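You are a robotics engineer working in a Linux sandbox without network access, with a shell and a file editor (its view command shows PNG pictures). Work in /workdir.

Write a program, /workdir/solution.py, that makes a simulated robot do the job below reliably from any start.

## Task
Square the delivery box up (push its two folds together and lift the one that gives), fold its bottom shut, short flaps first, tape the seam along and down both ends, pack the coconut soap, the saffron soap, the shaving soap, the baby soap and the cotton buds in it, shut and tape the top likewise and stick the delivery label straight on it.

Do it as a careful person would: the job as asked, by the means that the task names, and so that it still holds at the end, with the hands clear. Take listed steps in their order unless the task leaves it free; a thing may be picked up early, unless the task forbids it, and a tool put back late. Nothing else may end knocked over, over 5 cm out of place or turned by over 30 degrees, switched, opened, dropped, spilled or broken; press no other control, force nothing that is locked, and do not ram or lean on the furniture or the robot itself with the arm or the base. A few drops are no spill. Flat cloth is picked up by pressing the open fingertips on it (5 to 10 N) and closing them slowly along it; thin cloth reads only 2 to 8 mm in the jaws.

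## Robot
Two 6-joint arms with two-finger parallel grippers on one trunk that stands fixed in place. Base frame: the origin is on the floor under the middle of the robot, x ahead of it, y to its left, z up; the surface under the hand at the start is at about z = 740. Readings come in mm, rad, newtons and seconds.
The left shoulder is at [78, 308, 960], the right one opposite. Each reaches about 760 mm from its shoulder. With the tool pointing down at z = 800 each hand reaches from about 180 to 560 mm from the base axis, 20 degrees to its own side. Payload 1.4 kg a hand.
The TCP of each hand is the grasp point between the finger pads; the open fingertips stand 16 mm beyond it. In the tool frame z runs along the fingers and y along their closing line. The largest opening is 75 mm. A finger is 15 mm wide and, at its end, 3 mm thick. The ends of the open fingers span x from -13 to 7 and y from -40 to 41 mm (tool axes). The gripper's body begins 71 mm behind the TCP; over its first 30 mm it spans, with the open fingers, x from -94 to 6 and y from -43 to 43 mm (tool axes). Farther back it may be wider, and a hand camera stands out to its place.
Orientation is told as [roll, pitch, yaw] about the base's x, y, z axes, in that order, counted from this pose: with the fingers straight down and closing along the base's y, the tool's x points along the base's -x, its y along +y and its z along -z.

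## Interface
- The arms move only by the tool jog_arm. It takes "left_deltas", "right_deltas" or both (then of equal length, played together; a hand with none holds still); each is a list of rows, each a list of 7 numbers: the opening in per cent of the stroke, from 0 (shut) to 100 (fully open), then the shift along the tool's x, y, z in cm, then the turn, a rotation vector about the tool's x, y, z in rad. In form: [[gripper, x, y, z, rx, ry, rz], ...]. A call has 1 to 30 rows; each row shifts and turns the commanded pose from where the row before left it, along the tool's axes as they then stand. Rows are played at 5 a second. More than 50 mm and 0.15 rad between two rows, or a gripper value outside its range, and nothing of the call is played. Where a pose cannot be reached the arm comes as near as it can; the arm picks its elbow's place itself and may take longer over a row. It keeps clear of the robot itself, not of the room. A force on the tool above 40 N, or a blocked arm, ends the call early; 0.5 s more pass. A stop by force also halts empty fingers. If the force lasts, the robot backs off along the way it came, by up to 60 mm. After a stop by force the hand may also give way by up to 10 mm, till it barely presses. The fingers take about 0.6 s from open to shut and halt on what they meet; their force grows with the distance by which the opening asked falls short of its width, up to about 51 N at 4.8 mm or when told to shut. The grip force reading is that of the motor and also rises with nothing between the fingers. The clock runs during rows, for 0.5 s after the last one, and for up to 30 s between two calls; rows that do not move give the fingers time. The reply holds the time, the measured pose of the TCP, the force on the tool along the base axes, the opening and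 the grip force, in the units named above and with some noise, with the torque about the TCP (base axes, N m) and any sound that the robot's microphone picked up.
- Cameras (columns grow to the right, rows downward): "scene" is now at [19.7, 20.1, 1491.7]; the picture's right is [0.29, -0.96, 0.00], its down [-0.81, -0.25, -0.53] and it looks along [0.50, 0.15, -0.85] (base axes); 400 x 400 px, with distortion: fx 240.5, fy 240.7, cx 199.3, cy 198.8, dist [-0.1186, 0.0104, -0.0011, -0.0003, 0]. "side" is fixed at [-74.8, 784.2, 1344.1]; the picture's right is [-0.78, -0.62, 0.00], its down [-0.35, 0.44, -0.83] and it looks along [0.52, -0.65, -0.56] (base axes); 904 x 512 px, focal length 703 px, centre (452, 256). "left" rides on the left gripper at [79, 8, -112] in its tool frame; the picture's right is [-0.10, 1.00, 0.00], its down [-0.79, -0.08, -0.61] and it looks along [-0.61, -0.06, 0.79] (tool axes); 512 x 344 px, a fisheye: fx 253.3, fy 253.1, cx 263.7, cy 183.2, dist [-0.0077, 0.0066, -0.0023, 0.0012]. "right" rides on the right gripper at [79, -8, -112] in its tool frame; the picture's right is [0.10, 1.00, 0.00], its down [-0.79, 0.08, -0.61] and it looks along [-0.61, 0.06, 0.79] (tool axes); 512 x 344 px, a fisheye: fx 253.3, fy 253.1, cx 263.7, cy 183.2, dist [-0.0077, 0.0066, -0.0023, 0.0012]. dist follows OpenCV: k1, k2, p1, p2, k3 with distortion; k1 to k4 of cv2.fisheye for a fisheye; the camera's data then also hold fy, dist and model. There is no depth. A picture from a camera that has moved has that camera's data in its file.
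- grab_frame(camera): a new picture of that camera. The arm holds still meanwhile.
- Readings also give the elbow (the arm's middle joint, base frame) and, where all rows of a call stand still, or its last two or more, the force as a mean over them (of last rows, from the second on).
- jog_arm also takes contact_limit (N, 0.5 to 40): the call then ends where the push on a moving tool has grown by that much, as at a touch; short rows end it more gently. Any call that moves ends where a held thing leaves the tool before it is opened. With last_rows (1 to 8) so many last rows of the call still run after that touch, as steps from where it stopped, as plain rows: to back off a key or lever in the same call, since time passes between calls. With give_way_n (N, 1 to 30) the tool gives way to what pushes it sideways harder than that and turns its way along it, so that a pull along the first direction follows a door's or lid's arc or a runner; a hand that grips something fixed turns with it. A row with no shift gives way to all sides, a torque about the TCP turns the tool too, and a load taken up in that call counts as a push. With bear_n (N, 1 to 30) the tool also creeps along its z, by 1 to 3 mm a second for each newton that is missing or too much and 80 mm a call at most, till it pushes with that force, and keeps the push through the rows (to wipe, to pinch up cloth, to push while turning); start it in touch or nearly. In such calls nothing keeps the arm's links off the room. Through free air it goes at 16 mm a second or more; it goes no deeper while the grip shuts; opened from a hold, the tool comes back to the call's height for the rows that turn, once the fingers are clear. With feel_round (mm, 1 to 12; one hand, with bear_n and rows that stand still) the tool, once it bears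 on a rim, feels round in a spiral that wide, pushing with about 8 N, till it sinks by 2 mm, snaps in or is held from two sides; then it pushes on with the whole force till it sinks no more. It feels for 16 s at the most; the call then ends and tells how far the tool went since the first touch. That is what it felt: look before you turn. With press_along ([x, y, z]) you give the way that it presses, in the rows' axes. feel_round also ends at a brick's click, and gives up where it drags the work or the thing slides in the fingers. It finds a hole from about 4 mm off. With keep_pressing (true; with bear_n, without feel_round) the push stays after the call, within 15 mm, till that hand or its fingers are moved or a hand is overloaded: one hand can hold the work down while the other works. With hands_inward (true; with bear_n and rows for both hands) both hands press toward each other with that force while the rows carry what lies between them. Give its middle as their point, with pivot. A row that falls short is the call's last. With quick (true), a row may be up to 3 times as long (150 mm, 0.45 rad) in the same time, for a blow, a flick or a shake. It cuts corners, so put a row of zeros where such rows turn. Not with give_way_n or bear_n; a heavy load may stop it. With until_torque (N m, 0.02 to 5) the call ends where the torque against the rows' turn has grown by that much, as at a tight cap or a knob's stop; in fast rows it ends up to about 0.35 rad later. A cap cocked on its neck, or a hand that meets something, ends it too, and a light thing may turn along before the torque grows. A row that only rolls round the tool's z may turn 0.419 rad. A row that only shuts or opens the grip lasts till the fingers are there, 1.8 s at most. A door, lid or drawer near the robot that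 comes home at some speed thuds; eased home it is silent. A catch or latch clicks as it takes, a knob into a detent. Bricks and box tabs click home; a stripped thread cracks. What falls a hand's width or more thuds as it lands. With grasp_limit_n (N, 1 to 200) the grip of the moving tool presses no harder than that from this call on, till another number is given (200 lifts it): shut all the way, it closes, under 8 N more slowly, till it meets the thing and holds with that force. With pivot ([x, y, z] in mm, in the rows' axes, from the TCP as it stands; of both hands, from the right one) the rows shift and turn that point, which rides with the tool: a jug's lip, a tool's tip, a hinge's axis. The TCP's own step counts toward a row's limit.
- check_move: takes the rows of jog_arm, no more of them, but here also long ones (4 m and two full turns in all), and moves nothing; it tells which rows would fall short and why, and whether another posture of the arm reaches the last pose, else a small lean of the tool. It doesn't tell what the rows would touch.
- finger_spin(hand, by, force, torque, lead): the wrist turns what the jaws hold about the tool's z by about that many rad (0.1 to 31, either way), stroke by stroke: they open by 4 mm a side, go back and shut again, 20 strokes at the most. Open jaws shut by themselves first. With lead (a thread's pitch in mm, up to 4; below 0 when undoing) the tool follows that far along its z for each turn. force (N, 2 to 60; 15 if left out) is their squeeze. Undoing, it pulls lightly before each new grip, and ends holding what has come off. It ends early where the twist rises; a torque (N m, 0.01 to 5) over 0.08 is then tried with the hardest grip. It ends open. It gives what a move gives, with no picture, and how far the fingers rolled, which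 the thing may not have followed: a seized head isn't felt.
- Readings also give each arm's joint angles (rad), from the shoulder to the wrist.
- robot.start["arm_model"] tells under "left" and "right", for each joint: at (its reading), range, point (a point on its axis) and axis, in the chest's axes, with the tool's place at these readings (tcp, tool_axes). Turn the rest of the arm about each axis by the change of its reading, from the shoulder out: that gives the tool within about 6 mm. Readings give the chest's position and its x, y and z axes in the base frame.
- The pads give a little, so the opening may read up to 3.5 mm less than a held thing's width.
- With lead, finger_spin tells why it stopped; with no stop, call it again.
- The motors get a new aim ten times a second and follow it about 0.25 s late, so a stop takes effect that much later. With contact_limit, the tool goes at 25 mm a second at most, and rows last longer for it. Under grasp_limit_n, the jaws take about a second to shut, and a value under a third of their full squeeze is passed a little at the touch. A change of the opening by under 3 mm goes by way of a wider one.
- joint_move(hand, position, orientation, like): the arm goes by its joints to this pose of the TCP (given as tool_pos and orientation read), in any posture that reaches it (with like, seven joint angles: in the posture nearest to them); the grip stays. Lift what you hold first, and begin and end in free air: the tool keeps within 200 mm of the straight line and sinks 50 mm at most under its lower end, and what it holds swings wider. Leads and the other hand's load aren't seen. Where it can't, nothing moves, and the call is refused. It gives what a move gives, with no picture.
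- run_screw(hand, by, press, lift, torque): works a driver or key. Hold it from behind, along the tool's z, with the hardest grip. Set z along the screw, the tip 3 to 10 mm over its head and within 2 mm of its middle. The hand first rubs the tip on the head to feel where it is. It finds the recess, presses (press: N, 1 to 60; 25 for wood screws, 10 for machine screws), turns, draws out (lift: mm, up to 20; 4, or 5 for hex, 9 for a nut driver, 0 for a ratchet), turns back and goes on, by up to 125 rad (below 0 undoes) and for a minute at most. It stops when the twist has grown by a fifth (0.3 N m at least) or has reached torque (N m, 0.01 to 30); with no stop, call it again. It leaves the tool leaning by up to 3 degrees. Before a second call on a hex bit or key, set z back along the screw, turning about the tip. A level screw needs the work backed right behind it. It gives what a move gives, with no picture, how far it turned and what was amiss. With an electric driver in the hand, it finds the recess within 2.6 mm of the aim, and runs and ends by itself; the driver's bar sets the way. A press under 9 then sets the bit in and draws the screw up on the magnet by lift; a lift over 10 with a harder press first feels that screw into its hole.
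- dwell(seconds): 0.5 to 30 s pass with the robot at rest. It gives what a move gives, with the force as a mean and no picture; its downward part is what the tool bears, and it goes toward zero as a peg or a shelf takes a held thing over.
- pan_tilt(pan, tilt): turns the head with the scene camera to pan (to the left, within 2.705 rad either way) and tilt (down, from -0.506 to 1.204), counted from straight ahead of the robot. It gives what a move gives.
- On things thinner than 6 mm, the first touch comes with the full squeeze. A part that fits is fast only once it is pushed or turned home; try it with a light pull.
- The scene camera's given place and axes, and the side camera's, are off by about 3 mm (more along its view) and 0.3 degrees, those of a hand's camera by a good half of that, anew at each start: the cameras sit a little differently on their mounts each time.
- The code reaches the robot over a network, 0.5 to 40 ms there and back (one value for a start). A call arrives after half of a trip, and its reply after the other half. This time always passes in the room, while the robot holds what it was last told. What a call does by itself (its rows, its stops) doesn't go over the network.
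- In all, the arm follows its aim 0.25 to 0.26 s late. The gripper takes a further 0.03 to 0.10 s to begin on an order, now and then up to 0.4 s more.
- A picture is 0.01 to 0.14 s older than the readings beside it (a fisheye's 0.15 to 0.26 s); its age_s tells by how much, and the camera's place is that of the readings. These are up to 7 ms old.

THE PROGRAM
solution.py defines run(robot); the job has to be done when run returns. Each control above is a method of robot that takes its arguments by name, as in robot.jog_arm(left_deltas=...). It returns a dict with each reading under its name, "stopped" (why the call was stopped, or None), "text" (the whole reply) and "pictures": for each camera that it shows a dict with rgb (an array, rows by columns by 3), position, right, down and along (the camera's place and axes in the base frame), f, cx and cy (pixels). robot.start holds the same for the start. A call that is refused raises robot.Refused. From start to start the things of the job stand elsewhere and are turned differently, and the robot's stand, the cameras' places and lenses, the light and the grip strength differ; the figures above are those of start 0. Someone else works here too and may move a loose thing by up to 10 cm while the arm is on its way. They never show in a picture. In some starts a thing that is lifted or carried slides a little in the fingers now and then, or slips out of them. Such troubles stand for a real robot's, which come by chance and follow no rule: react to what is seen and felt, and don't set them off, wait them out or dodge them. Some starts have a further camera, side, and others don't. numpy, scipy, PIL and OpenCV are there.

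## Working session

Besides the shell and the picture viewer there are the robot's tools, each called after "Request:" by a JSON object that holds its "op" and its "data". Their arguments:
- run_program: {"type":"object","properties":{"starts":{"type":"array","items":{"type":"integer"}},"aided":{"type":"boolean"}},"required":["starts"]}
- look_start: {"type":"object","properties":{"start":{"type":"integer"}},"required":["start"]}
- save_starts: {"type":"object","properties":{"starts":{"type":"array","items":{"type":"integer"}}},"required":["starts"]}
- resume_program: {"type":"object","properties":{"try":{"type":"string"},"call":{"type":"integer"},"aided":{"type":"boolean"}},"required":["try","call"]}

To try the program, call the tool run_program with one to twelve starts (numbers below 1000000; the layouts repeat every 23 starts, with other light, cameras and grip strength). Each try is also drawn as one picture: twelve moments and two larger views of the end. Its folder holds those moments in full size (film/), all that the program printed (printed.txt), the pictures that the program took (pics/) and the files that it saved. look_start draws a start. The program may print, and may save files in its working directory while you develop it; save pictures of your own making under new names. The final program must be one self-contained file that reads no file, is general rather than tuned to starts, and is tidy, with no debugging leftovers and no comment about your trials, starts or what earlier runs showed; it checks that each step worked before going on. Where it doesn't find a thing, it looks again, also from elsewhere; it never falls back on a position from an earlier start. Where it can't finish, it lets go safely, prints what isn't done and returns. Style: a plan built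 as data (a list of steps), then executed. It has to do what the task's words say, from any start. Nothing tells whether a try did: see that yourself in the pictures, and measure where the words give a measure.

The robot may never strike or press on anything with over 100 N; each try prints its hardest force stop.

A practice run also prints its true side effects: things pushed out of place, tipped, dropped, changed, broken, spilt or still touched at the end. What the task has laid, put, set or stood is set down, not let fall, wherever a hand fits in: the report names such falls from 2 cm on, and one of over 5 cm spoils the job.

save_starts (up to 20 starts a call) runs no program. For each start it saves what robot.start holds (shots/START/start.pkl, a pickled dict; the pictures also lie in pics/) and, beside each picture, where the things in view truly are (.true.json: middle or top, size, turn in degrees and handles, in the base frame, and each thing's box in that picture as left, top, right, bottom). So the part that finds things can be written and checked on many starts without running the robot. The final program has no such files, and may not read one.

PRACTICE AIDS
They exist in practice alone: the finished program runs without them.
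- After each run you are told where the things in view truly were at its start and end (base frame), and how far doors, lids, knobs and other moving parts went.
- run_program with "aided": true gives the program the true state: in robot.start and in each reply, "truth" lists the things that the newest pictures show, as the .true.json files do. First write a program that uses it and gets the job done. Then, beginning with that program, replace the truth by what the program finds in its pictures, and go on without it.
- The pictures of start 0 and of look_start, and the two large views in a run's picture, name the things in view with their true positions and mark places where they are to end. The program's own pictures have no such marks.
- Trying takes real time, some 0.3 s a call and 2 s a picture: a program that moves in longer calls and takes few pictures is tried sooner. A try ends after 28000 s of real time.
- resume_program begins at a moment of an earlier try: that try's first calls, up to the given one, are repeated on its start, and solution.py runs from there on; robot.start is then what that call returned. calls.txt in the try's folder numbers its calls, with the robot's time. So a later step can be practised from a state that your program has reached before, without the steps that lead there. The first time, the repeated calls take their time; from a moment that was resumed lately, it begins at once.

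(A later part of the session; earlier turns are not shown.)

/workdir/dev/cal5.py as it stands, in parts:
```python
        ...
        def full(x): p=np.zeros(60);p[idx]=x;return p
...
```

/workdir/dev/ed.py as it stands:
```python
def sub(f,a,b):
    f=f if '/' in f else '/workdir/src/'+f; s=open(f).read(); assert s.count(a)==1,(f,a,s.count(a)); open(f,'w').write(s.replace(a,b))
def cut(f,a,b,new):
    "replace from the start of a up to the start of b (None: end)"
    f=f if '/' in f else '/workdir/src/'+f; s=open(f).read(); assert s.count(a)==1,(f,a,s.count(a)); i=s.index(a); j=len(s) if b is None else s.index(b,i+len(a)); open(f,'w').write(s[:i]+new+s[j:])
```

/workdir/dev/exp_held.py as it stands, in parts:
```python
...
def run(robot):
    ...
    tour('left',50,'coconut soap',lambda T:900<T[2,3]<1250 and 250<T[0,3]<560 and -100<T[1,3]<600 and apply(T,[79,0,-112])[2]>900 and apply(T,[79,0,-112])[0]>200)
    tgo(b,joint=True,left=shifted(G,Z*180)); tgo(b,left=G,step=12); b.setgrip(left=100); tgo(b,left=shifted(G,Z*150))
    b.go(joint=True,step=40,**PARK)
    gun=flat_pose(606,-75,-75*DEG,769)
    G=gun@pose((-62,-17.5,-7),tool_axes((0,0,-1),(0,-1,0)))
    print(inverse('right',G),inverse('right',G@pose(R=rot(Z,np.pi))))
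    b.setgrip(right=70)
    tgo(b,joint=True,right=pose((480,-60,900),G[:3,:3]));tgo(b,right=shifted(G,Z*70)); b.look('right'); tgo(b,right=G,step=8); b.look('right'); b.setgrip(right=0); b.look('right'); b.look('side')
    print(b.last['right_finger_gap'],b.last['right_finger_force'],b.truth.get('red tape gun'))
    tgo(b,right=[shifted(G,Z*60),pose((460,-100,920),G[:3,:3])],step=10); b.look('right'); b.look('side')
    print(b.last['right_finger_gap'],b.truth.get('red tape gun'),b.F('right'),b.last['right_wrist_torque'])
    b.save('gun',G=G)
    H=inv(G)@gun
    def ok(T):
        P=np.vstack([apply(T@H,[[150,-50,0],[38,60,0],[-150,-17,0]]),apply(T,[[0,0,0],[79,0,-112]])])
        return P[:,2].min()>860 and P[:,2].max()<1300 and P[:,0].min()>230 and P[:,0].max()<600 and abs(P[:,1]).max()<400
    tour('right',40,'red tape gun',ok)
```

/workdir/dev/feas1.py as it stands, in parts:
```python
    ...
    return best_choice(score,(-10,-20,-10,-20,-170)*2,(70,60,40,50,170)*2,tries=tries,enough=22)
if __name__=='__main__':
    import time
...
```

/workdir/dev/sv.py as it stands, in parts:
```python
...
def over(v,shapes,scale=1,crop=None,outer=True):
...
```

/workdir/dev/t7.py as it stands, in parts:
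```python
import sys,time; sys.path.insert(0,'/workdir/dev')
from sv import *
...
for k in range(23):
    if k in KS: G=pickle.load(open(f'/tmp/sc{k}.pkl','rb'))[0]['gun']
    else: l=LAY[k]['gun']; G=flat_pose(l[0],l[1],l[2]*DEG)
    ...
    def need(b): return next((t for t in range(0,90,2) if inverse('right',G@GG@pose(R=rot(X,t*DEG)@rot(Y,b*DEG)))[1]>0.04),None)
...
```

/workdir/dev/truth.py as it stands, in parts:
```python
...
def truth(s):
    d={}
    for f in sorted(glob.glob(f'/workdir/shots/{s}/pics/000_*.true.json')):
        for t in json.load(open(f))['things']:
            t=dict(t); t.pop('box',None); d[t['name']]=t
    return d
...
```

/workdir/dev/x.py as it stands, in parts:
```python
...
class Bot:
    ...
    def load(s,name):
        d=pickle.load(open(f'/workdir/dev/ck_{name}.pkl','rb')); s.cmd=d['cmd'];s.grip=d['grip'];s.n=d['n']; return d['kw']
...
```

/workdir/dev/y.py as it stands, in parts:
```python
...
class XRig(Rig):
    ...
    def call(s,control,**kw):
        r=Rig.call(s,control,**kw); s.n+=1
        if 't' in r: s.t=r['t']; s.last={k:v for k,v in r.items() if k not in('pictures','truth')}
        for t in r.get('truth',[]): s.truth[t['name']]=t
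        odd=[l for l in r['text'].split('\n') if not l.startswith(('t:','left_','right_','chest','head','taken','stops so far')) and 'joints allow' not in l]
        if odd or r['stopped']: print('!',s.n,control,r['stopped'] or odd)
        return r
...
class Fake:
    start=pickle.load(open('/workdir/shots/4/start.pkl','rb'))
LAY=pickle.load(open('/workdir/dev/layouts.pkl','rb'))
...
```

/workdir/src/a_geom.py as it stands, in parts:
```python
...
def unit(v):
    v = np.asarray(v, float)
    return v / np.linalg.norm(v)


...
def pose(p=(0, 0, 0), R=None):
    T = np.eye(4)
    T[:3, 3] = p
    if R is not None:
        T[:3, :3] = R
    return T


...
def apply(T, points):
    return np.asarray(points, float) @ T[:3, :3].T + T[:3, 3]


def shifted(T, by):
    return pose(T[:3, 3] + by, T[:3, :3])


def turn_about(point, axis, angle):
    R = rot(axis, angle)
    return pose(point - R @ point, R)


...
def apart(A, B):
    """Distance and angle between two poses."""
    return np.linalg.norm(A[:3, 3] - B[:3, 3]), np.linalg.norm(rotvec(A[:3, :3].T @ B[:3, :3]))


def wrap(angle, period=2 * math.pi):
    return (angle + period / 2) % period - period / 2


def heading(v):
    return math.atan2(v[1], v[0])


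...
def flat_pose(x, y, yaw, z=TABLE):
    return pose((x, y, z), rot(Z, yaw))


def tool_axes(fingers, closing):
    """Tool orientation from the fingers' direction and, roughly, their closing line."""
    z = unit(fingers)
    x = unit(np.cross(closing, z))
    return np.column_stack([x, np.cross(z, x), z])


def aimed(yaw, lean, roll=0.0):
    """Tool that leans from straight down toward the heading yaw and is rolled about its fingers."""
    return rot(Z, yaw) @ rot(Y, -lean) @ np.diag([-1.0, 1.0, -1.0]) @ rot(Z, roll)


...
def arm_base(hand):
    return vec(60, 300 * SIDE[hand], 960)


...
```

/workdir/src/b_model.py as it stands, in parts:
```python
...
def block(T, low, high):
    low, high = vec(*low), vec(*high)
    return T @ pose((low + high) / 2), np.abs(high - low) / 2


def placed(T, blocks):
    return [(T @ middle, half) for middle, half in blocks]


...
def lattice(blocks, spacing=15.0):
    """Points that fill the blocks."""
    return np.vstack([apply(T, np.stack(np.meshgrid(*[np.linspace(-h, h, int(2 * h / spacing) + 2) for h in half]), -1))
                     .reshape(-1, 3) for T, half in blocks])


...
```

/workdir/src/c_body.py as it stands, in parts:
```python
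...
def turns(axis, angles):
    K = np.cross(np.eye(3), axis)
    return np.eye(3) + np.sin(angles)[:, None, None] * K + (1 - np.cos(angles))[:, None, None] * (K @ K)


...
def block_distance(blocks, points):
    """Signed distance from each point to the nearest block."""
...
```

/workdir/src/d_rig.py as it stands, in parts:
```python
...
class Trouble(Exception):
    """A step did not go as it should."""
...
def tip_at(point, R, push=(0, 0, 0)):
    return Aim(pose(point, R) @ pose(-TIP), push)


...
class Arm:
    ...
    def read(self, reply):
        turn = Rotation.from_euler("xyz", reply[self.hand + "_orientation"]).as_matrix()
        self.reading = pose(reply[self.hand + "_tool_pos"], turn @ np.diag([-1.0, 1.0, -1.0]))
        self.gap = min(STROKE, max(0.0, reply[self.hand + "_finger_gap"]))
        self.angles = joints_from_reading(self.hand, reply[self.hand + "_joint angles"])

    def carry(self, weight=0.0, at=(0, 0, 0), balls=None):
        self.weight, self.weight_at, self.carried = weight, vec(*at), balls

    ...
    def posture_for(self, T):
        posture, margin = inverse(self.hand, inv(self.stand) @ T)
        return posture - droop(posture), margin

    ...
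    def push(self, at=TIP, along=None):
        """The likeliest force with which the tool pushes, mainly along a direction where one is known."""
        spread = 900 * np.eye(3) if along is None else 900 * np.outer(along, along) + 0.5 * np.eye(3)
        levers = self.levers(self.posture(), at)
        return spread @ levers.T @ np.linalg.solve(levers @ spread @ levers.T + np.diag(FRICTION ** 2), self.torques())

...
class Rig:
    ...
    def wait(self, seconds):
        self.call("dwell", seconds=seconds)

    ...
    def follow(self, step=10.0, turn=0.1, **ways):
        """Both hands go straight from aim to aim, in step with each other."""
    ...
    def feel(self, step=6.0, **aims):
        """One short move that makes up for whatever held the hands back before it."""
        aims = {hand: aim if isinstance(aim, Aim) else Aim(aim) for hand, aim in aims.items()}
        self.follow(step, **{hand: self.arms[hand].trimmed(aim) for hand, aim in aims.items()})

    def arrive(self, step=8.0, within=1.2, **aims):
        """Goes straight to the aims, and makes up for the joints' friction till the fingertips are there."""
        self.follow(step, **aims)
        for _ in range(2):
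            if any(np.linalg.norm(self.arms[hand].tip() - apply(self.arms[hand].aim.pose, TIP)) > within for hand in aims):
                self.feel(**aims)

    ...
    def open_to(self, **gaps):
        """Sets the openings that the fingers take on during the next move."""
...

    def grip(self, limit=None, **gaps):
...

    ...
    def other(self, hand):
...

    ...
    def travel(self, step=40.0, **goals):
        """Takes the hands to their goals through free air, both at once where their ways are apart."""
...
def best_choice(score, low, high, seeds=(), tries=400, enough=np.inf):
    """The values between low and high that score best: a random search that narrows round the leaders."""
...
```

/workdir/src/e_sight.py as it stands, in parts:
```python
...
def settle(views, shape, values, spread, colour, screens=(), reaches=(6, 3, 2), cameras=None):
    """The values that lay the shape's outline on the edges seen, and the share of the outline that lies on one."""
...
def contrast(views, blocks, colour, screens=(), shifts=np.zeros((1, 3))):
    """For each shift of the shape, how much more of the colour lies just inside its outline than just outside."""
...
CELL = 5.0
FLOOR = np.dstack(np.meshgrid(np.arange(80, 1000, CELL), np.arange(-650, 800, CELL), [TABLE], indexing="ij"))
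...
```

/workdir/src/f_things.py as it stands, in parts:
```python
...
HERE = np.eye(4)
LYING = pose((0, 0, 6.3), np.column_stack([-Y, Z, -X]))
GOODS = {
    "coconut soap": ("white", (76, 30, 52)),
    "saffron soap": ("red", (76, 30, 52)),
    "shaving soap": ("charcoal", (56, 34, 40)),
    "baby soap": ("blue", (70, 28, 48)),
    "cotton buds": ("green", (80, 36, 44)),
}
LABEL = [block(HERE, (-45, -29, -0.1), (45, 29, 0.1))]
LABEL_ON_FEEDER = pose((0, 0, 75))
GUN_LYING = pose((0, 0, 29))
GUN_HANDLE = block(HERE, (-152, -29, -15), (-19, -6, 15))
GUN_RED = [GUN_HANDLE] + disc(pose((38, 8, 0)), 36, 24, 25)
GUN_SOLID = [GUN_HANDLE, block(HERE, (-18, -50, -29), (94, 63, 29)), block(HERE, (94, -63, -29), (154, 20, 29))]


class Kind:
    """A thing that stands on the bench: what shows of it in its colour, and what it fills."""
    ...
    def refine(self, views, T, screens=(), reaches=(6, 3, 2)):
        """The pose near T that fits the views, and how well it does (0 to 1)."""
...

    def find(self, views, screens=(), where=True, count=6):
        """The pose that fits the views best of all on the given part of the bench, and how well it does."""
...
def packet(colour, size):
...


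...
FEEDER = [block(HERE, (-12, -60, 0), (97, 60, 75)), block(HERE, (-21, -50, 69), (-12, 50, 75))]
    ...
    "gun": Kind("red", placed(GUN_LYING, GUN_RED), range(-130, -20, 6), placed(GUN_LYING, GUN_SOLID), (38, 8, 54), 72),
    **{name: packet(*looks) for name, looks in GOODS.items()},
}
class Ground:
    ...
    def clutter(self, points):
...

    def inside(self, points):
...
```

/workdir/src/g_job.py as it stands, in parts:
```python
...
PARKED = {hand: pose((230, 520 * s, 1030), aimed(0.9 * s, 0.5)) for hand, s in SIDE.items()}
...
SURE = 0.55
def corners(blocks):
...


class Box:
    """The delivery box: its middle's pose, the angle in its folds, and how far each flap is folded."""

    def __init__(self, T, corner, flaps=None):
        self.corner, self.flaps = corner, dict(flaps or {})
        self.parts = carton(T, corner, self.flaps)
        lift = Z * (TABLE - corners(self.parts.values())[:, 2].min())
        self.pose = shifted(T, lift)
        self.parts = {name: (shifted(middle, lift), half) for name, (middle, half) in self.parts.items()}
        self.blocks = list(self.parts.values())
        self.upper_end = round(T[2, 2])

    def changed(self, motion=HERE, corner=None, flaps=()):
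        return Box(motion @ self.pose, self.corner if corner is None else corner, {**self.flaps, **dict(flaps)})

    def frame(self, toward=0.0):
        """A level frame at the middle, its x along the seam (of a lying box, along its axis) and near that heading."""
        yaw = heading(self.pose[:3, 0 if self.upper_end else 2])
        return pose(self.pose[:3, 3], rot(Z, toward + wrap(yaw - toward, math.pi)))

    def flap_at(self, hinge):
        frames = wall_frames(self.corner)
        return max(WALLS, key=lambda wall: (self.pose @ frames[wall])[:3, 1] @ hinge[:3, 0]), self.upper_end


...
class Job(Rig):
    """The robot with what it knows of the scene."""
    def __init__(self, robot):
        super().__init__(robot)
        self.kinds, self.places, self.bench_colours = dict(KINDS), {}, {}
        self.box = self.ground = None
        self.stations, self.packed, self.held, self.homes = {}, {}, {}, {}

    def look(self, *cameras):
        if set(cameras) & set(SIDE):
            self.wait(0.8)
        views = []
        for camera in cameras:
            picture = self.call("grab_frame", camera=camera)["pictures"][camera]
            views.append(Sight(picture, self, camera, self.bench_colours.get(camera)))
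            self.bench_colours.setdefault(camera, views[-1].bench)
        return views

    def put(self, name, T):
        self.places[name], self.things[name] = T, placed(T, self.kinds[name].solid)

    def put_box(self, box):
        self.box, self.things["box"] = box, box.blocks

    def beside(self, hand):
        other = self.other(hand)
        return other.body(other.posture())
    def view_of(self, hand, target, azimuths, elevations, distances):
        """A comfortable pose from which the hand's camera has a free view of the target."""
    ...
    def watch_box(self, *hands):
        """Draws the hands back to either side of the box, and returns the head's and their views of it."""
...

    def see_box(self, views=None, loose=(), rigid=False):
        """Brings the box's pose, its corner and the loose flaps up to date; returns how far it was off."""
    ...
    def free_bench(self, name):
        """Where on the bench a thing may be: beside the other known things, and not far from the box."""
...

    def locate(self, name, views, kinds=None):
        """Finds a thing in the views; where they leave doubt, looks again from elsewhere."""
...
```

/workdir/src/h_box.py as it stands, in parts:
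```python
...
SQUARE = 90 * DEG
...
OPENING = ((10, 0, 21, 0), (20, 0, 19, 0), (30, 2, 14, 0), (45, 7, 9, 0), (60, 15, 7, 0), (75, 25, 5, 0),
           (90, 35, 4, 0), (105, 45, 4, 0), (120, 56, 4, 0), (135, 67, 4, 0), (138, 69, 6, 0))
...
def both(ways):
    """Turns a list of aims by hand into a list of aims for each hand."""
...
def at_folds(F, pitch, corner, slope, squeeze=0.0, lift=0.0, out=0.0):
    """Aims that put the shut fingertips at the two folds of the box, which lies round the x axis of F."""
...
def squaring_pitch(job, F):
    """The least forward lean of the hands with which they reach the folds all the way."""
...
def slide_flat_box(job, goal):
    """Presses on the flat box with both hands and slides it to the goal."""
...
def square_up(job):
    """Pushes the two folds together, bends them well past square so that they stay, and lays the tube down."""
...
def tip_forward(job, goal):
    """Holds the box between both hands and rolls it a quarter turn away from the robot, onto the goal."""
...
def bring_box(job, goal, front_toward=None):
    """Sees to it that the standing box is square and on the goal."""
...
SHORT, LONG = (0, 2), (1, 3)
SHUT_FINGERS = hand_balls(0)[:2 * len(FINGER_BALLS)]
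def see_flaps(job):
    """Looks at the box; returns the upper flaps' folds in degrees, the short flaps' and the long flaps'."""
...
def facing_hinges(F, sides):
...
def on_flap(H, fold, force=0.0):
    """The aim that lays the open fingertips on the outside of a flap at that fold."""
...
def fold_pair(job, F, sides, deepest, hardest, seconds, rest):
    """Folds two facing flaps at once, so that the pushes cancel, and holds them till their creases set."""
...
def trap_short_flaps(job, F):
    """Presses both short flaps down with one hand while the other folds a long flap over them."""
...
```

```bash
cd /workdir; cat > src/i_goods.py <<'E'
from h_box import *

# ----------------------------------------------------------------------------------------------
# Picking things up and setting them down
# ----------------------------------------------------------------------------------------------

# Where each packet goes in the box (x, y, yaw, lean about its length), and how it is held (shift, tilt):
# the hand fits in only with its camera toward an end wall and tilted up.
SLOTS = {
    "coconut soap": (56, 48, 0, 15, 5, 4),
    "saffron soap": (56, -48, 0, -15, 5, 3),
    "shaving soap": (54, 3, -4, 5, -8, 21),
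    "baby soap": (-43, -29, 181, 6, -12, 16),
    "cotton buds": (-46, 27, 176, -6, -4, 19),
}


def size_of(job, name):
    return 2 * job.kinds[name].seen[0][1]


def hold(job, hand, name, grasp, weight, centre):
    """Notes that the hand holds the thing; grasp is the tool's pose in the thing's frame."""
    inner = [(T, np.maximum(half - 10, 0)) for T, half in placed(inv(grasp), job.kinds[name].solid)]
    points = np.unique(lattice(inner, 32).round(), axis=0)
    radius = min(14, 3 + min(half.min() for _, half in job.kinds[name].solid))
    job.arms[hand].carry(weight, apply(inv(grasp), centre), np.c_[points, np.full(len(points), radius)])
    job.held[hand] = name, grasp
    job.things.pop(name, None)
    job.places.pop(name, None)


def look_anew(job, name):
    """Finds a thing that is not where it was; a packet may have tipped over."""
    job.things.pop(name, None)
    job.places.pop(name, None)
    views, kinds = job.watch_box(), None
    job.travel(**PARKED)
    if name in GOODS:
        colour, (length, width, height) = GOODS[name]
        kinds = [packet(colour, size) for size in ((length, width, height), (length, height, width), (height, width, length))]
    job.locate(name, job.look("scene") + views[1:], kinds)


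def reach_for(job, name, choose):
    """Brings the open fingers round a thing, after a last look from close by; returns what choose() chose."""
    for _ in range(4):
        if name not in job.places:
            look_anew(job, name)
        hand, approach, gap, *rest = choose()
        expected = job.places[name]
        job.open_to(**{hand: STROKE})
        job.travel(**{hand: job.above(hand, expected @ approach, 85)})
        seen, score = job.kinds[name].refine(job.look(hand), expected, job.blocks([name]), (12, 6, 3))
        job.note("close look", name, score, apart(seen, expected))
        if score < SURE - 0.1:
            del job.places[name]
            continue
        job.put(name, seen)
        if max(vec(*apart(seen, expected)) / (9, 9 * DEG)) < 1:
            job.open_to(**{hand: gap})
            job.follow(**{hand: job.above(hand, seen @ approach, 42)})
            job.arrive(**{hand: seen @ approach})
            return hand, *rest
    raise Trouble(f"the {name} is not to be found twice in one place")


def set_down(job, hand, T, gap):
    """Lowers the held thing to the pose T, lets go of it and draws the hand up."""
    arm, (name, grasp) = job.arms[hand], job.held[hand]
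    job.arrive(**{hand: shifted(T, 4 * Z) @ grasp})
    if arm.gap < 10:
        raise Trouble(f"the {name} slipped out of the fingers")
    arm.carry()
    job.follow(3, **{hand: Aim(T @ grasp, -Z, trim=arm.aim.trim)})
    job.grip(**{hand: gap})
    del job.held[hand]
    job.put(name, flat_pose(*T[:2, 3], heading(T[:3, 0]), T[2, 3]))
    job.follow(**{hand: shifted(arm.aim.pose, 45 * Z)})


def packet_grasp(size, shift, tilt, depth=17.0):
    return pose((shift, 0, size[2] - depth), aimed(math.pi, -tilt * DEG)) @ pose(-TIP)


def packet_approach(size, grasp, about, lean):
    """The grasp from either end, and leaning about the packet's length; the packet comes round as the jaws shut."""
    return pose(R=rot(Z, math.pi * (about > 0))) @ turn_about(grasp[:3, 3] - 8 * Z, X, lean * DEG) @ grasp


def ease_of_picking(job, hand, name, T, floor=-np.inf):
    gap = min(STROKE, size_of(job, name)[1] + 16)
    return job.ease(hand, [T, T @ pose((0, 0, -45))], job.blocks([name]), gap, floor=floor)


def best_approach(job, hand, name, place, grasp):
    options = [(packet_approach(size_of(job, name), grasp, about, lean), abs(lean))
               for lean in (0, -9, 9, -18, 18) for about in (0, 1)]
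    best = -np.inf, None
    for approach, lean in options:
        ease = min(8, ease_of_picking(job, hand, name, place @ approach, best[0])) - lean / 6
        best = max(best, (ease, approach), key=lambda option: option[0])
        if ease == 8:
            break
    return best


def lift_packet(job, hand, name, grasp):
    size, arm = size_of(job, name), job.arms[hand]
    job.grip(**{hand: 0})
    if not -6 < arm.gap - size[1] < 14:
        del job.places[name]
        raise Trouble(f"the fingers missed the {name}")
    hold(job, hand, name, grasp, 0.8, Z * size[2] / 2)
    job.follow(**{hand: job.above(hand, arm.aim.pose, 65, Z)})


def move_packet(job, name):
    """Sets a packet down out of the way, where it is easy to take for packing."""
    def choose():
        size, options = size_of(job, name), []

        def grasps(values):
            grasp = packet_grasp(size, values[3], values[2], min(size[2] - 14, 20 + 0.25 * abs(values[1])))
            return packet_approach(size, grasp, *values[:2]), grasp

        def score(values, floor):
            ease = ease_of_picking(job, hand, name, job.places[name] @ grasps(values)[0], floor)
            return min(10, 3 * ease) - np.abs(values[1:]) @ (0.1, 0.04, 0.1)

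        for hand in SIDE:
            ease, values = best_choice(score, (-1, -42, -50, -12), (1, 42, 20, 12), [(-1, 0, 0, 0), (1, 0, 0, 0)], 300, 9.5)
            if ease > -4:
                worth, spot = parking_spot(job, hand, name, grasps(values)[1])
                options.append((ease + worth, hand, grasps(values)[0], min(STROKE, size[1] + 18 + abs(values[1]) / 2),
                                grasps(values)[1], spot))
                job.note("move", name, hand, ease, values, worth, spot)
        options = [option for option in options if option[-1] is not None]
        if not options:
            raise Trouble(f"the {name} cannot be moved to a free place")
        return max(options, key=lambda option: option[0])[1:]

    hand, grasp, spot = reach_for(job, name, choose)
    lift_packet(job, hand, name, grasp)
    job.travel(**{hand: job.above(hand, spot @ grasp, 65, Z)})
    set_down(job, hand, spot, min(STROKE, size_of(job, name)[1] + 16))


def parking_spot(job, hand, name, grasp):
    size, blocks = size_of(job, name), job.blocks([name, "table"])
    low = (TABLE + 12) * Z
    places = np.c_[job.random.uniform((180, -420, -math.pi), (680, 640, math.pi), (9000, 3))]
    rim = lattice([(HERE, size * (0.5, 0.5, 0))], 25)[::2]
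    points = rim @ turns(Z, places[:, 2]).transpose(0, 2, 1) + (places * (1, 1, 0))[:, None] + low
    slack = np.min([job.clutter(points) - 14, block_distance(blocks, points) - 20, job.ground.inside(points) - 15,
                    block_distance(blocks, points + 50 * Z) - 20, job.spare(points) - 6], axis=(0, 2))
    best = -np.inf, None
    for index in np.flatnonzero(slack > 0)[:500]:
        spot = flat_pose(*places[index])
        worth = -abs(slack[index] - 8) / 15 - apart(spot, job.places[name])[0] / 150
        if worth + 8 > best[0]:
            ease = min(8, ease_of_picking(job, hand, name, spot @ grasp, 3))
            if ease > 3 and worth + ease > best[0]:
                for_box = packet_grasp(size, *SLOTS[name][4:])
                ease = min(ease, max(-20, best_approach(job, hand, name, spot, for_box)[0]))
                best = max(best, (worth + ease, spot), key=lambda option: option[0])
    return best


# ----------------------------------------------------------------------------------------------
# Packing
# ----------------------------------------------------------------------------------------------

def slot_way(F, size, slot):
    """The packet's poses on its way down into the box, and the grasp that goes with them."""
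    x, y, yaw, lean, shift, tilt = slot
    height = TABLE + 2 * CARD + 1 - F[2, 3] + size[1] / 2 * abs(math.sin(lean * DEG))
    way = [F @ flat_pose(x - np.clip(x, -6, 6) * inward, y - np.clip(y, -14, 14) * inward, yaw * DEG, height + rise)
           @ pose(R=rot(X, lean * DEG)) for rise, inward in ((175, 1), (120, 1), (85, 1), (56, 0), (0, 0))]
    return way, packet_grasp(size, shift, tilt)


def ease_of_slot(job, hand, name, F, walls, slot, floor=-np.inf):
    size = size_of(job, name)
    way, grasp = slot_way(F, size, slot)
    blocks = walls + [part for other in job.packed for part in job.things[other]]
    body = lattice(placed(shifted(way[-1], 12 * Z), job.kinds[name].solid), 20)
    worst = min(block_distance(blocks, body).min(), (vec(LENGTH, WIDTH) / 2 - np.abs(apply(inv(F), body)[:, :2])).min()) + 2
    if worst <= floor:
        return worst
    return min(worst, job.ease(hand, [T @ grasp for T in way[::-2]], blocks, size[1] + 8, floor=floor))


def pack(job, name):
    def choose():
        size, options = size_of(job, name), []
        for hand in SIDE:
            def score(slot, floor):
                ease = ease_of_slot(job, hand, name, F, job.box.blocks, slot, floor)
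                return min(4, ease) - np.abs(slot - SLOTS[name]).sum() / 150

            ease, slot = best_choice(score, (-75, -55, -30, -18, 16 - size[0] / 2, 0), (75, 55, 210, 18, size[0] / 2 - 16, 32),
                                     [SLOTS[name], *SLOTS.values()], 500, 3.5)
            picking, approach = best_approach(job, hand, name, job.places[name], slot_way(F, size, slot)[1])
            options.append((min(ease + 3, picking), hand, approach, min(STROKE, size[1] + 20), slot))
            job.note("slot", hand, ease, picking, slot)
        ease, *choice = max(options, key=lambda option: option[0])
        return choice if ease > 0 else None

    def choose_or_fetch():
        for _ in range(3):
            choice = choose()
            if choice:
                return choice
            move_packet(job, name)
        raise Trouble(f"the {name} cannot be held so that it goes into the box")

    F = bring_box(job, job.stations["packing"])
    hand, slot = reach_for(job, name, choose_or_fetch)
    size = size_of(job, name)
    way, grasp = slot_way(F, size, slot)
    lift_packet(job, hand, name, grasp)
    job.travel(**{hand: way[0] @ grasp})
    views = job.look("scene", hand)
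    job.see_box(views, rigid=True)
    way = slot_way(job.box.frame(heading(F[:3, 0])), size, slot)[0]
    grasp = see_hold(job, hand, views[1:])
    job.arrive(**{hand: way[0] @ grasp})
    job.follow(**{hand: way[2] @ grasp})
    job.arrive(**{hand: way[3] @ grasp})
    set_down(job, hand, way[-1], size[1] + 9)
    job.packed[name] = job.places.pop(name)
    job.follow(15, **{hand: [T @ grasp for T in way[2::-1]]})


def see_hold(job, hand, views):
    """Finds how the held thing has slid and turned between the pads, and returns the grasp as it now is."""
    name, grasp = job.held[hand]
    kind, tool = job.kinds[name], job.arms[hand].tool()

    def slid(values):
        return pose(values[:3], rot(values[3:], 1)) @ inv(grasp)

    def shape(values):
        return placed(tool @ slid(values), kind.seen)

    seeds = [vec(x, 0, z, 0, turn * DEG, 0) for turn in range(-21, 22, 7) for x in (-7, 0, 7) for z in (-7, 0, 7)]
    start = max(seeds, key=lambda seed: contrast(views, shape(seed), kind.colour)[0] - np.abs(seed) @ HOLD_DOUBT)
    values, share = settle(views, shape, start, vec(3, 0.5, 3, 0.02, 0.08, 0.02), kind.colour, reaches=(12, 6, 3))
    job.note("hold", name, share, values[:3], values[3:] / DEG)
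    if share > 0.4:
        job.held[hand] = name, inv(slid(values))
    return job.held[hand][1]


HOLD_DOUBT = vec(0.004, 0, 0.004, 0, 0.3, 0)
E
cat > src/j_tape.py <<'E'
from i_goods import *

# ----------------------------------------------------------------------------------------------
# Taping
# ----------------------------------------------------------------------------------------------

GUN_GRASP = GUN_LYING @ pose((-48, -17.5, -5), tool_axes(-Z, -Y))
GUN_WEIGHT, GUN_CENTRE = 3.9, vec(33, 3, 27)
ROLLER, ROLLER_RADIUS = vec(141, -50, 29), 12.5
END, LID = LENGTH / 2 + CARD, HALF_HEIGHT["front"] + CARD / 2
FAR, TOP_FACE, NEAR = X, Z, -X
STEEP, SHALLOW = 86, 47
WALL_HIGH, WALL_LOW = 46.0, -5.0
TAPE_PER_RIP = 17.0
FLANK = vec(7, 0, -8)


def rolling(F, grasp, face, place, press=0.0, out=0.0):
    """The aim that has the gun's roller on a face of the box, at a height on a wall or an x on the top."""
    spot = vec(place, 0, LID) if face is TOP_FACE else face * END + Z * place
    pitch = np.interp(spot[0], (-END, 10), (SHALLOW, STEEP)) * DEG
    gun = F @ pose(spot + face * (ROLLER_RADIUS + out), rot(Y, pitch) @ np.column_stack([X, Z, -Y])) @ pose(-ROLLER)
    return Aim(gun @ grasp, -press * F[:3, :3] @ face, apply(inv(grasp), ROLLER))


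def take_gun(job):
    def choose():
        blocks = job.blocks(["gun"])

        def score(lean):
            T = job.places["gun"] @ GUN_GRASP @ pose(R=rot(X, lean * DEG))
            return min(5, job.ease("right", [T, T @ pose((0, 0, -45))], blocks, 40)) - abs(lean) / 12

        lean = max(range(-20, 58, 2), key=score)
        job.note("gun lean", lean, score(lean))
        job.gun_lean = pose(R=rot(X, lean * DEG))
        return "right", GUN_GRASP @ job.gun_lean, 48

    if "right" in job.held:
        return
    reach_for(job, "gun", choose)
    arm = job.arms["right"]
    job.homes["gun"] = job.places["gun"]
    job.grip(right=0)
    job.note("gun gap", arm.gap)
    if not 18 < arm.gap < 40:
        raise Trouble("the fingers missed the tape gun's handle")
    hold(job, "right", "gun", GUN_GRASP, GUN_WEIGHT, GUN_CENTRE)
    job.follow(right=[shifted(arm.aim.pose, 12 * Z), job.above("right", arm.aim.pose, 100, Z)])
    job.note("gun gap", arm.gap)


def put_gun_back(job):
    if "right" not in job.held:
        if "gun" not in job.places:
            look_anew(job, "gun")
        if max(vec(*apart(job.places["gun"], job.homes["gun"])) / (35, 20 * DEG)) < 1:
            return
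        home = job.homes["gun"]
        take_gun(job)
        job.homes["gun"] = home
    grasp = job.held["right"][1]
    T = job.homes["gun"] @ GUN_GRASP @ job.gun_lean @ inv(GUN_GRASP)
    T = shifted(T, Z * (TABLE - corners(placed(T @ GUN_LYING, GUN_FOOT))[:, 2].min()))
    job.travel(right=job.above("right", T @ grasp, 90, Z))
    set_down(job, "right", T, 50)
    job.put("gun", job.homes["gun"])
    job.follow(right=job.above("right", job.arms["right"].aim.pose, 50))
    seen, score = job.kinds["gun"].find(job.look("right"), job.blocks(["gun"]), job.free_bench("gun"))
    job.note("gun back", score, apart(seen, job.homes["gun"]))
    if score < SURE or max(vec(*apart(seen, job.homes["gun"])) / (35, 20 * DEG)) > 1:
        del job.places["gun"]
        raise Trouble("the tape gun is not back in its place")
    job.put("gun", seen)


def plan_helper(job, gun_aims, aim_for, low, high, gap, touched=()):
    """The best of a family of aims for the left hand, which keep clear of the right arm with the gun."""
    right, blocks = job.arms["right"], job.blocks(["box"])
    centres, radii = right.body(np.array([right.posture_for(aim.pose)[0] for aim in gun_aims]))
    beside = centres, np.tile(radii, len(gun_aims))

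    def score(values, floor):
        return job.ease("left", [aim_for(values), aim_for(values, 25)], blocks, gap, beside, floor, touched)

    ease, values = best_choice(score, low, high, tries=200, enough=25)
    job.note("helper", ease, values)
    if ease < 0:
        raise Trouble("the left hand has no room to steady the box")
    return lambda *arguments: aim_for(values, *arguments)


def roll_along(job, F, face, start, end, steady=None):
    """Rolls the tape on from start to end, and over it again while too little of it was heard to come off."""
    grasp, heard = job.held["right"][1], job.rips
    needed = round((abs(end - start) + 6) / TAPE_PER_RIP)

    def step(place, press, out=0.0):
        job.feel(right=rolling(F, grasp, face, place, press, out), **({"left": steady(0, press)} if steady else {}))

    step(start, 0, 4)
    step(start, 2)
    for press, way in ((5, (start, end)), (7, (end, start)), (7, (start, end))):
        for place in np.linspace(*way, int(abs(end - start) / 6) + 2):
            step(place, press)
        job.note("rolled", face, job.rips - heard, needed, apply(inv(F) @ job.arms["right"].tool() @ inv(grasp), ROLLER))
        if way[0] == start and job.rips - heard >= needed:
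            break
    return job.rips - heard


def tape_far_end(job):
    """Lays the tape up the far wall, with the left fingertips behind the near wall."""
    def backing(values, out=0.0, force=0.0):
        R = aimed(*values * DEG)
        reach = ((SHUT_FINGERS[:, :3] - TIP) @ R[0] + SHUT_FINGERS[:, 3]).max()
        return tip_at(apply(F, (-END - reach - out, 0, 22)), F[:3, :3] @ R, force * F[:3, 0])

    F, grasp = ready_to_tape(job)
    steady = plan_helper(job, [rolling(F, grasp, FAR, z) for z in (WALL_LOW, WALL_HIGH)], backing, (-70, 35, -90), (10, 75, 90), 0)
    job.open_to(left=0)
    job.travel(right=rolling(F, grasp, FAR, WALL_HIGH, 0, 18), left=steady(25))
    job.arrive(right=rolling(F, grasp, FAR, WALL_LOW, 0, 9), left=steady(1))
    laid = roll_along(job, F, FAR, WALL_LOW, WALL_HIGH, steady)
    job.follow(6, right=[rolling(F, grasp, FAR, WALL_HIGH, 0, out) for out in (0, 14)], left=[steady(0), steady(25)])
    if not laid:
        raise Trouble("no tape came off on the far wall")


def ready_to_tape(job):
    take_gun(job)
    F, arm = job.box.frame(), job.arms["right"]
    if apart(arm.aim.pose, rolling(F, job.held["right"][1], TOP_FACE, 0).pose)[1] > 50 * DEG:
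        job.travel(right=rolling(F, job.held["right"][1], FAR, WALL_HIGH + 70, 0, 25))
    views = job.watch_box("left")
    job.see_box(views, rigid=True)
    return job.box.frame(), see_hold(job, "right", job.look("right"))


def tape_top(job):
    """Lays the tape along the seam; the left hand holds the flaps shut till the tape does."""
    def holding(values, out=0.0, force=0.0):
        spot = (values[0], 0, LID + 2.4 * out + 7 * math.sin(values[2] * DEG))
        return tip_at(apply(F, spot), F[:3, :3] @ aimed(*values[1:] * DEG), -Z * (18 if force else 0))

    F, grasp = ready_to_tape(job)
    steady = plan_helper(job, [rolling(F, grasp, TOP_FACE, x) for x in (END, 20)], holding, (-65, -30, 20), (-50, 0, 45), 56)
    job.open_to(left=56)
    job.travel(left=steady(25))
    for out in (16, 12, 8, 5, 2, 0):
        job.feel(left=steady(out))
    job.follow(left=steady(0, 1))
    job.note("flaps held", apply(inv(F), job.arms["left"].tip()), job.arms["left"].push())
    job.put_box(job.box.changed(flaps={(wall, job.box.upper_end): SQUARE for wall in WALLS}))
    job.follow(right=[rolling(F, grasp, FAR, LID + 24, 0, 10), rolling(F, grasp, TOP_FACE, END - 7, 0, 12)])
    laid = roll_along(job, F, TOP_FACE, END - 7, 20, steady)
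    job.follow(left=[steady(0), steady(25)])
    job.travel(left=PARKED["left"])
    laid += roll_along(job, F, TOP_FACE, 14, 7 - END)
    job.follow(6, right=[rolling(F, grasp, TOP_FACE, 7 - END, 0, out) for out in (0, 14)])
    if laid < 9:
        raise Trouble("too little tape came off along the seam")


def tape_near_end(job):
    """Lays the tape down the near wall, with the left fingers' flank on the far edge, and tears it off."""
    def hooking(values, out=0.0, force=0.0):
        R = F[:3, :3] @ rot(Y, -values[0] * DEG)
        T = pose(apply(F, (END - 2.6, 0, LID - 2.4)) + out * R[:, 0], R @ rot(X, -values[1] * DEG) @ aimed(0, 0, values[2] * DEG))
        return Aim(T @ pose(-FLANK), -R[:, 0] * force / math.cos(values[0] * DEG), FLANK)

    F, grasp = ready_to_tape(job)
    gun_aims = [rolling(F, grasp, TOP_FACE, 7 - END, 0, 14), rolling(F, grasp, NEAR, WALL_HIGH), rolling(F, grasp, NEAR, WALL_LOW)]
    steady = plan_helper(job, gun_aims, hooking, (15, -10, -30), (45, 55, 30), 0, job.box.blocks)
    job.open_to(left=0)
    job.travel(left=steady(25))
    job.follow(right=rolling(F, grasp, NEAR, LID + 24, 0, 10))
    job.arrive(right=rolling(F, grasp, NEAR, WALL_HIGH - 4, 0, 9), left=steady(0))
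    laid = roll_along(job, F, NEAR, WALL_HIGH - 4, WALL_LOW - 4, steady)
    job.follow(6, right=[rolling(F, grasp, NEAR, WALL_LOW, 0, out) for out in (0, 25)], left=[steady(0), steady(25)])
    job.follow(right=rolling(F, grasp, NEAR, 105, 0, 30))
    if not laid:
        raise Trouble("no tape came off on the near wall")
E
cat > src/k_label.py <<'E'
from j_tape import *

# ----------------------------------------------------------------------------------------------
# The label
# ----------------------------------------------------------------------------------------------


def label_approach(job):
    """The hand, and its pose in the label's frame, that best takes the corner which overhangs the feeder."""
    L, options = job.places["feeder"] @ LABEL_ON_FEEDER, []
    blocks, feeder = job.blocks(["feeder", "box", *GOODS]), placed(job.places["feeder"], FEEDER)
    blocks += Box(job.stations["taping"], SQUARE, {(wall, end): SQUARE for wall in WALLS for end in (BOTTOM, TOP)}).blocks
    for hand, s in SIDE.items():
        def approach(values):
            R = aimed(-s * values[0] * DEG, values[1] * DEG, -s * math.copysign(SQUARE, values[2]))
            return pose((-39, 28 * s, 0), R) @ pose((0, 0, -4))

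        def score(values, floor):
            T = L @ approach(values)
            ease = min(job.ease(hand, [T, T @ pose((0, 0, -40))], blocks, 20), 2 * job.ease(hand, [T], feeder, 0))
            return min(8, ease) - abs(values[0] - 70) / 15 - abs(values[1] - 45) / 10

        ease, values = best_choice(score, (40, 28, -1), (110, 65, 1), [(70, 45, 1), (70, 38, 1)], 200, 7.5)
        options.append((ease, hand, approach(values)))
        job.note("label", hand, ease, values)
    return max(options, key=lambda option: option[0])[1:]


def take_label(job):
    if job.held:
        return
    job.travel(**PARKED)
    kind, screens = job.kinds["feeder"], job.blocks(["feeder"])
    views = job.look("scene")
    seen, score = kind.refine(views, job.places["feeder"], screens)
    if score < SURE:
        job.locate("feeder", views)
    hand, approach = label_approach(job)
    arm, upper = job.arms[hand], np.sign(approach[2, 1])

    def jaws(gap):
        return job.places["feeder"] @ LABEL_ON_FEEDER @ approach @ pose((0, upper * gap / 2, 0))

    aside = -25 * unit(jaws(0)[:3, 2] * (1, 1, 0))
    job.open_to(**{hand: STROKE})
    job.travel(**{hand: job.above(hand, jaws(0), 80)})
    seen, score = kind.refine(job.look(hand), job.places["feeder"], screens, (12, 6, 3))
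    job.note("label seen", score, apart(seen, job.places["feeder"]))
    if score < SURE:
        raise Trouble("the label does not show on the feeder")
    job.put("feeder", seen)
    job.open_to(**{hand: 36})
    job.follow(**{hand: [shifted(jaws(36), aside + 25 * Z), shifted(jaws(36), aside)]})
    job.arrive(6, **{hand: jaws(36)})
    for gap in (20, 10, 0):
        job.open_to(**{hand: gap})
        job.follow(4, **{hand: jaws(gap)})
    job.follow(4, **{hand: shifted(jaws(0), 30 * Z)})
    job.follow(7, **{hand: shifted(jaws(0), 100 * Z)})
    job.note("label gap", arm.gap)
    normal = upper * approach[:3, 1]
    into_jaws = turn_about(approach[:3, 3] + 4 * approach[:3, 2], unit(np.cross(normal, Z)), math.acos(normal[2]))
    hold(job, hand, "label", into_jaws @ approach, 0, np.zeros(3))
    job.things["feeder"] = placed(seen, FEEDER)


def label_place(job):
    """The middle of the front top flap, with the label's length along the seam."""
    F = job.box.frame()
    return F @ pose((0, -36 * np.sign(job.box.pose[:3, 1] @ F[:3, 1]), LID))


def stick_label(job):
    """Lays the label's free edge on the box, presses it on with the other hand and lets go of the rest."""
    take_label(job)
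    hand = next(iter(job.held))
    helper, s = job.other(hand).hand, SIDE[hand]

    def laid(tilt, height=0.0):
        return shifted(label_place(job) @ turn_about(-29 * s * Y, X, s * tilt * DEG) @ job.held[hand][1], height * Z)

    def pressing(values, x, y, height=0.0, force=0.0):
        D = label_place(job)
        spot = apply(D, (x, s * y, height + 7 * math.sin(values[1] * DEG)))
        return tip_at(spot, D[:3, :3] @ aimed(s * values[0] * DEG, values[1] * DEG), -force * Z)

    job.see_box(job.watch_box(helper), rigid=True)
    job.travel(**{hand: laid(20, 35)})
    target = label_place(job)[:3, 3] + 40 * Z
    job.travel(**{helper: job.view_of(helper, target, sorted(-s * vec(70, 150)), (40, 70), (220, 290))})
    views = job.look("scene", helper)
    job.see_box(views, rigid=True)
    grasp = see_hold(job, hand, views)
    if contrast(views, placed(job.arms[hand].tool() @ inv(grasp), LABEL), "white")[0] < 0.4:
        del job.held[hand]
        raise Trouble("the label is not between the fingers")
    job.arms[hand].carry()
    blocks = job.blocks(["box"])
    tilt = max(range(10, 31, 2), key=lambda tilt: min(6, job.ease(hand, [laid(tilt)], blocks, 12)) - tilt / 10)
    beside = job.arms[hand].body(job.arms[hand].posture_for(laid(tilt))[0], 12)
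    ease, values = best_choice(lambda values, floor: job.ease(helper, [pressing(values, 8, -18), pressing(values, 8, -18, 30)],
                                                              blocks, 45, beside, floor), (75, 10), (105, 50), tries=60, enough=25)
    job.note("label tilt", tilt, ease, values)
    job.open_to(**{helper: 45})
    job.arrive(**{hand: laid(tilt, 8)})
    job.travel(**{helper: pressing(values, 8, -18, 35)})
    job.arrive(3, 0.8, **{hand: laid(tilt, 3)})
    job.feel(3, **{hand: laid(tilt, -1)})
    job.follow(5, **{helper: [pressing(values, 8, -18), pressing(values, 8, -18, 0, 12)]})
    job.wait(1)
    free = shifted(laid(tilt), 5 * Z)
    away = -unit(free[:3, 2] * (1, 1, 0))
    job.open_to(**{hand: 12})
    job.follow(**{hand: free})
    del job.held[hand]
    job.follow(4, **{hand: shifted(free, 40 * away)})
    job.follow(**{hand: shifted(free, 60 * away + 50 * Z)})
    for x, y, last in ((-16, 18, (8, -18)), (16, 18, (-16, 18)), (-16, -10, (16, 18))):
        job.follow(6, **{helper: [pressing(values, *last), pressing(values, *last, 18), pressing(values, x, y, 18),
                                  pressing(values, x, y), pressing(values, x, y, 0, 10)]})
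    job.follow(**{helper: [pressing(values, x, y), pressing(values, x, y, 40)]})


def check_label(job):
    views = job.watch_box()
    job.see_box(views, rigid=True)
    D = label_place(job)
    kind = Kind("white", placed(pose((0, 0, D[2, 3] - TABLE)), LABEL), range(0, 180, 10))
    T, score = kind.find(views, where=block_distance(job.box.blocks, FLOOR + 5 * Z) < 10)
    skew = wrap(heading(T[:3, 0]) - heading(D[:3, 0]), math.pi) / DEG
    job.note("label", score, skew, (T - D)[:2, 3])
    if score < SURE or abs(skew) > 8:
        raise Trouble("the label does not show straight on the box")
E
cat > src/l_plan.py <<'E'
from k_label import *

# ----------------------------------------------------------------------------------------------
# Choosing where on the bench each part of the job is done
# ----------------------------------------------------------------------------------------------

ON_FLAPS, ON_BOTTOM = Z * (HALF_HEIGHT["front"] + FLAP), Z * LID


def squaring_needs(job, F):
    pitch = squaring_pitch(job, F)
    stages = [at_folds(F, pitch, 2, 0, 0, 16, 13), at_folds(F, pitch, *OPENING[-1]), at_folds(F, pitch, 90, 0, 0, 16, 25)]
    return [(hand, aims, 0) for hand, aims in both(stages).items()]


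def folding_needs(F, sides, folds):
    return [(hand, [on_flap(H, fold) for fold in folds], 50) for rise in (ON_FLAPS, ON_BOTTOM)
            for hand, H in facing_hinges(shifted(F, rise), sides).items()]


def taping_needs(job, F):
    spots = ((FAR, WALL_LOW, 0, 9), (FAR, WALL_HIGH + 40, 0, 14), (NEAR, 105, 0, 30), (NEAR, WALL_LOW, 0, 25))
    aims = [rolling(shifted(F, rise), GUN_GRASP, *spot) for rise in (ON_FLAPS, ON_BOTTOM) for spot in spots]
    return [("right", aims, 24)] + folding_needs(F, LONG, (-22, 90))


def packing_needs(job, F):
    ways = [slot_way(F, size_of(job, name), slot) for name, slot in SLOTS.items()]
    return [("left", [Aim(T @ grasp) for way, grasp in ways for T in way[::4]], 40)]


# For each station: what the hands need there, half the floor that the box takes (along x and y), how much of that
# may overhang the bench, and the best and the farthest allowed x, y and yaw.
STATIONS = {
    "taping": (taping_needs, (135, 80), 40, (440, 110, 0), (90, 110, 12)),
    "folding": (lambda job, F: folding_needs(F, SHORT, (-22, 117)), (125, 125), 55, (400, 80, 90), (110, 130, 10)),
    "packing": (packing_needs, (125, 125), 65, (400, 110, 70), (110, 140, 30)),
    "squaring": (squaring_needs, (122, 171), 35, (400, 100, 0), (170, 170, 25)),
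}


def floor_taken(F, half, height=250):
    return [block(F, (-half[0], -half[1], 20), (half[0], half[1], height))]


def choose_station(job, name):
    needs, half, overhang, best, span = STATIONS[name]
    blocks = job.blocks(["box", *GOODS])
    solids = job.blocks(["box", "table", *GOODS])
    goods = [lattice(job.things[good], 30) for good in GOODS if good in job.places]
    now = job.box.frame()

    def score(values, floor):
        F = flat_pose(values[0], values[1], values[2] * DEG)
        taken = floor_taken(F, half, 150)
        points = lattice(taken, 45)
        cost = np.abs(values - best) @ (0.02, 0.02, 0.1) + sum(block_distance(taken, good).min() < 15 for good in goods)
        if name == "squaring":
            cost += 0.03 * np.linalg.norm((F - now)[:2, 3]) + 5 * apart(F, now)[1]
        worst = min(16, block_distance(solids, points).min(), job.clutter(points).min(), job.ground.inside(points).min() + overhang + 16)
        for hand, aims, gap in needs(job, F) if worst - cost > floor else ():
            if worst - cost > floor:
                worst = min(worst, job.ease(hand, aims, blocks, gap, floor=floor + cost))
        return worst - cost

    seeds = [best, (*now[:2, 3], heading(now[:3, 0]) / DEG)]
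    ease, values = best_choice(score, vec(*best) - span, vec(*best) + span, seeds, 250, 15.5)
    job.note("station", name, ease, values)
    job.stations[name] = flat_pose(values[0], values[1], values[2] * DEG)


def plan_stations(job):
    """Chooses the stations, and maps how far each spot of the bench lies from all that they need."""
    low = np.zeros(FLOOR.shape[:2], np.uint8)
    for name, (needs, half, *_) in STATIONS.items():
        if name == "taping":
            job.arms["right"].carry(balls=carried_balls(job, "gun", GUN_GRASP))
        choose_station(job, name)
        for hand, aims, gap in needs(job, job.stations[name]):
            arm = job.arms[hand]
            centres, radii = arm.body(np.array([arm.posture_for(aim.pose)[0] for aim in aims]), gap)
            for centre, radius in zip(centres.reshape(-1, 3), np.tile(radii, len(aims))):
                if centre[2] - radius < TABLE + 62:
                    cell = ((centre - FLOOR[0, 0]) / CELL).round().astype(int)
                    cv2.circle(low, (int(cell[1]), int(cell[0])), round(radius / CELL), 1, -1)
        job.arms["right"].carry()
        low |= block_distance(floor_taken(job.stations[name], half), FLOOR + 30 * Z) < 0
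    for first, second in (("squaring", "folding"), ("folding", "taping"), ("taping", "packing"), ("packing", "folding")):
        for centre in np.linspace(job.stations[first][:3, 3], job.stations[second][:3, 3], 5):
            low |= np.linalg.norm(FLOOR - centre, axis=-1) < 130
    job.spare_map = CELL * ndimage.distance_transform_edt(low == 0) - 10


def make_room(job):
    """Moves the packets that stand where the box or the hands will be."""
    for name in GOODS:
        if name not in job.packed and (name not in job.places or job.spare(lattice(job.things[name])).min() < 0):
            move_packet(job, name)


# ----------------------------------------------------------------------------------------------
# The steps
# ----------------------------------------------------------------------------------------------

def square_box(job):
    for _ in range(3):
        job.see_box()
        if job.box.corner > 72 * DEG:
            return
        if job.box.corner < 10 * DEG:
            slide_flat_box(job, job.stations["squaring"])
        square_up(job)
    raise Trouble("the box does not stay open")


def turn_up(job, end, station):
    """Rolls the box over till that end is up."""
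    while job.box.upper_end != end:
        tip_forward(job, job.stations[station])
        job.see_box(rigid=end == TOP)


def fold_short_flaps(job):
    F = bring_box(job, job.stations["folding"])
    fold_pair(job, F, SHORT, *((117, 7, 20, 75) if job.packed else (145, 7, 12, 86)))
    if see_flaps(job)[0].min() < 60:
        raise Trouble("a short flap does not stay down")


def tuck_short_flaps(job):
    """Over the goods the short flaps cannot be bent far enough to stay level, so a long flap is laid on them."""
    trap_short_flaps(job, bring_box(job, job.stations["folding"]))
    if see_flaps(job)[1].max() < 22:
        raise Trouble("the long flap does not stay over the short ones")


def fold_long_flaps(job):
    front_toward = SIDE[label_approach(job)[0]] * Y if job.packed else None
    fold_pair(job, bring_box(job, job.stations["taping"], front_toward), LONG, 90, 14, 20, 53)
    if see_flaps(job)[1].min() < 38:
        raise Trouble("a long flap does not stay down")


def stand_clear(job):
    job.travel(**PARKED)


def taping_steps(end):
    return [(f"tape the {end} seam down its far end", tape_far_end),
            (f"tape the {end} seam along", tape_top),
            (f"tape the {end} seam down its near end", tape_near_end),
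            ("put the tape gun back", put_gun_back)]


PLAN = [
    ("find the things", survey),
    ("choose where to work", plan_stations),
    ("make room", make_room),
    ("square the box up", square_box),
    ("stand the box bottom up", turn_up, BOTTOM, "folding"),
    ("fold the bottom's short flaps", fold_short_flaps),
    ("fold the bottom's long flaps", fold_long_flaps),
    *taping_steps("bottom"),
    ("turn the box over", turn_up, TOP, "taping"),
    *[(f"pack the {name}", pack, name) for name in SLOTS],
    ("fold the top's short flaps", fold_short_flaps),
    ("tuck the top's short flaps under", tuck_short_flaps),
    ("fold the top's long flaps", fold_long_flaps),
    *taping_steps("top"),
    ("stick the label on", stick_label),
    ("check the label", check_label),
    ("take the hands clear", stand_clear),
]
E
PYTHONPATH=dev python3 - <<'E'
from ed import *
cut('i_goods.py','def hold(job','def look_anew','''def carried_balls(job, name, grasp):
    """Balls in the tool frame that stand for a held thing; grasp is the tool's pose in the thing's frame."""
    solid = placed(inv(grasp), job.kinds[name].solid)
    points = np.unique(lattice([(T, np.maximum(half - 10, 0)) for T, half in solid], 32).round(), axis=0)
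    return np.c_[points, np.full(len(points), min(13, 3 + min(half.min() for _, half in solid)))]


def hold(job, hand, name, grasp, weight, centre):
    job.arms[hand].carry(weight, apply(inv(grasp), centre), carried_balls(job, name, grasp))
    job.held[hand] = name, grasp
    job.things.pop(name, None)
    job.places.pop(name, None)


''')
sub('f_things.py','''GUN_SOLID = [GUN_HANDLE, block(HERE, (-18, -50, -29), (94, 63, 29)), block(HERE, (94, -63, -29), (154, 20, 29))]
''','''GUN_SOLID = [GUN_HANDLE, block(HERE, (-17, -32, -29), (93, 38, 27)), block(HERE, (8, -47, -29), (68, 63, 27)),
             block(HERE, (90, -63, -29), (154, -15, 27))]
''')
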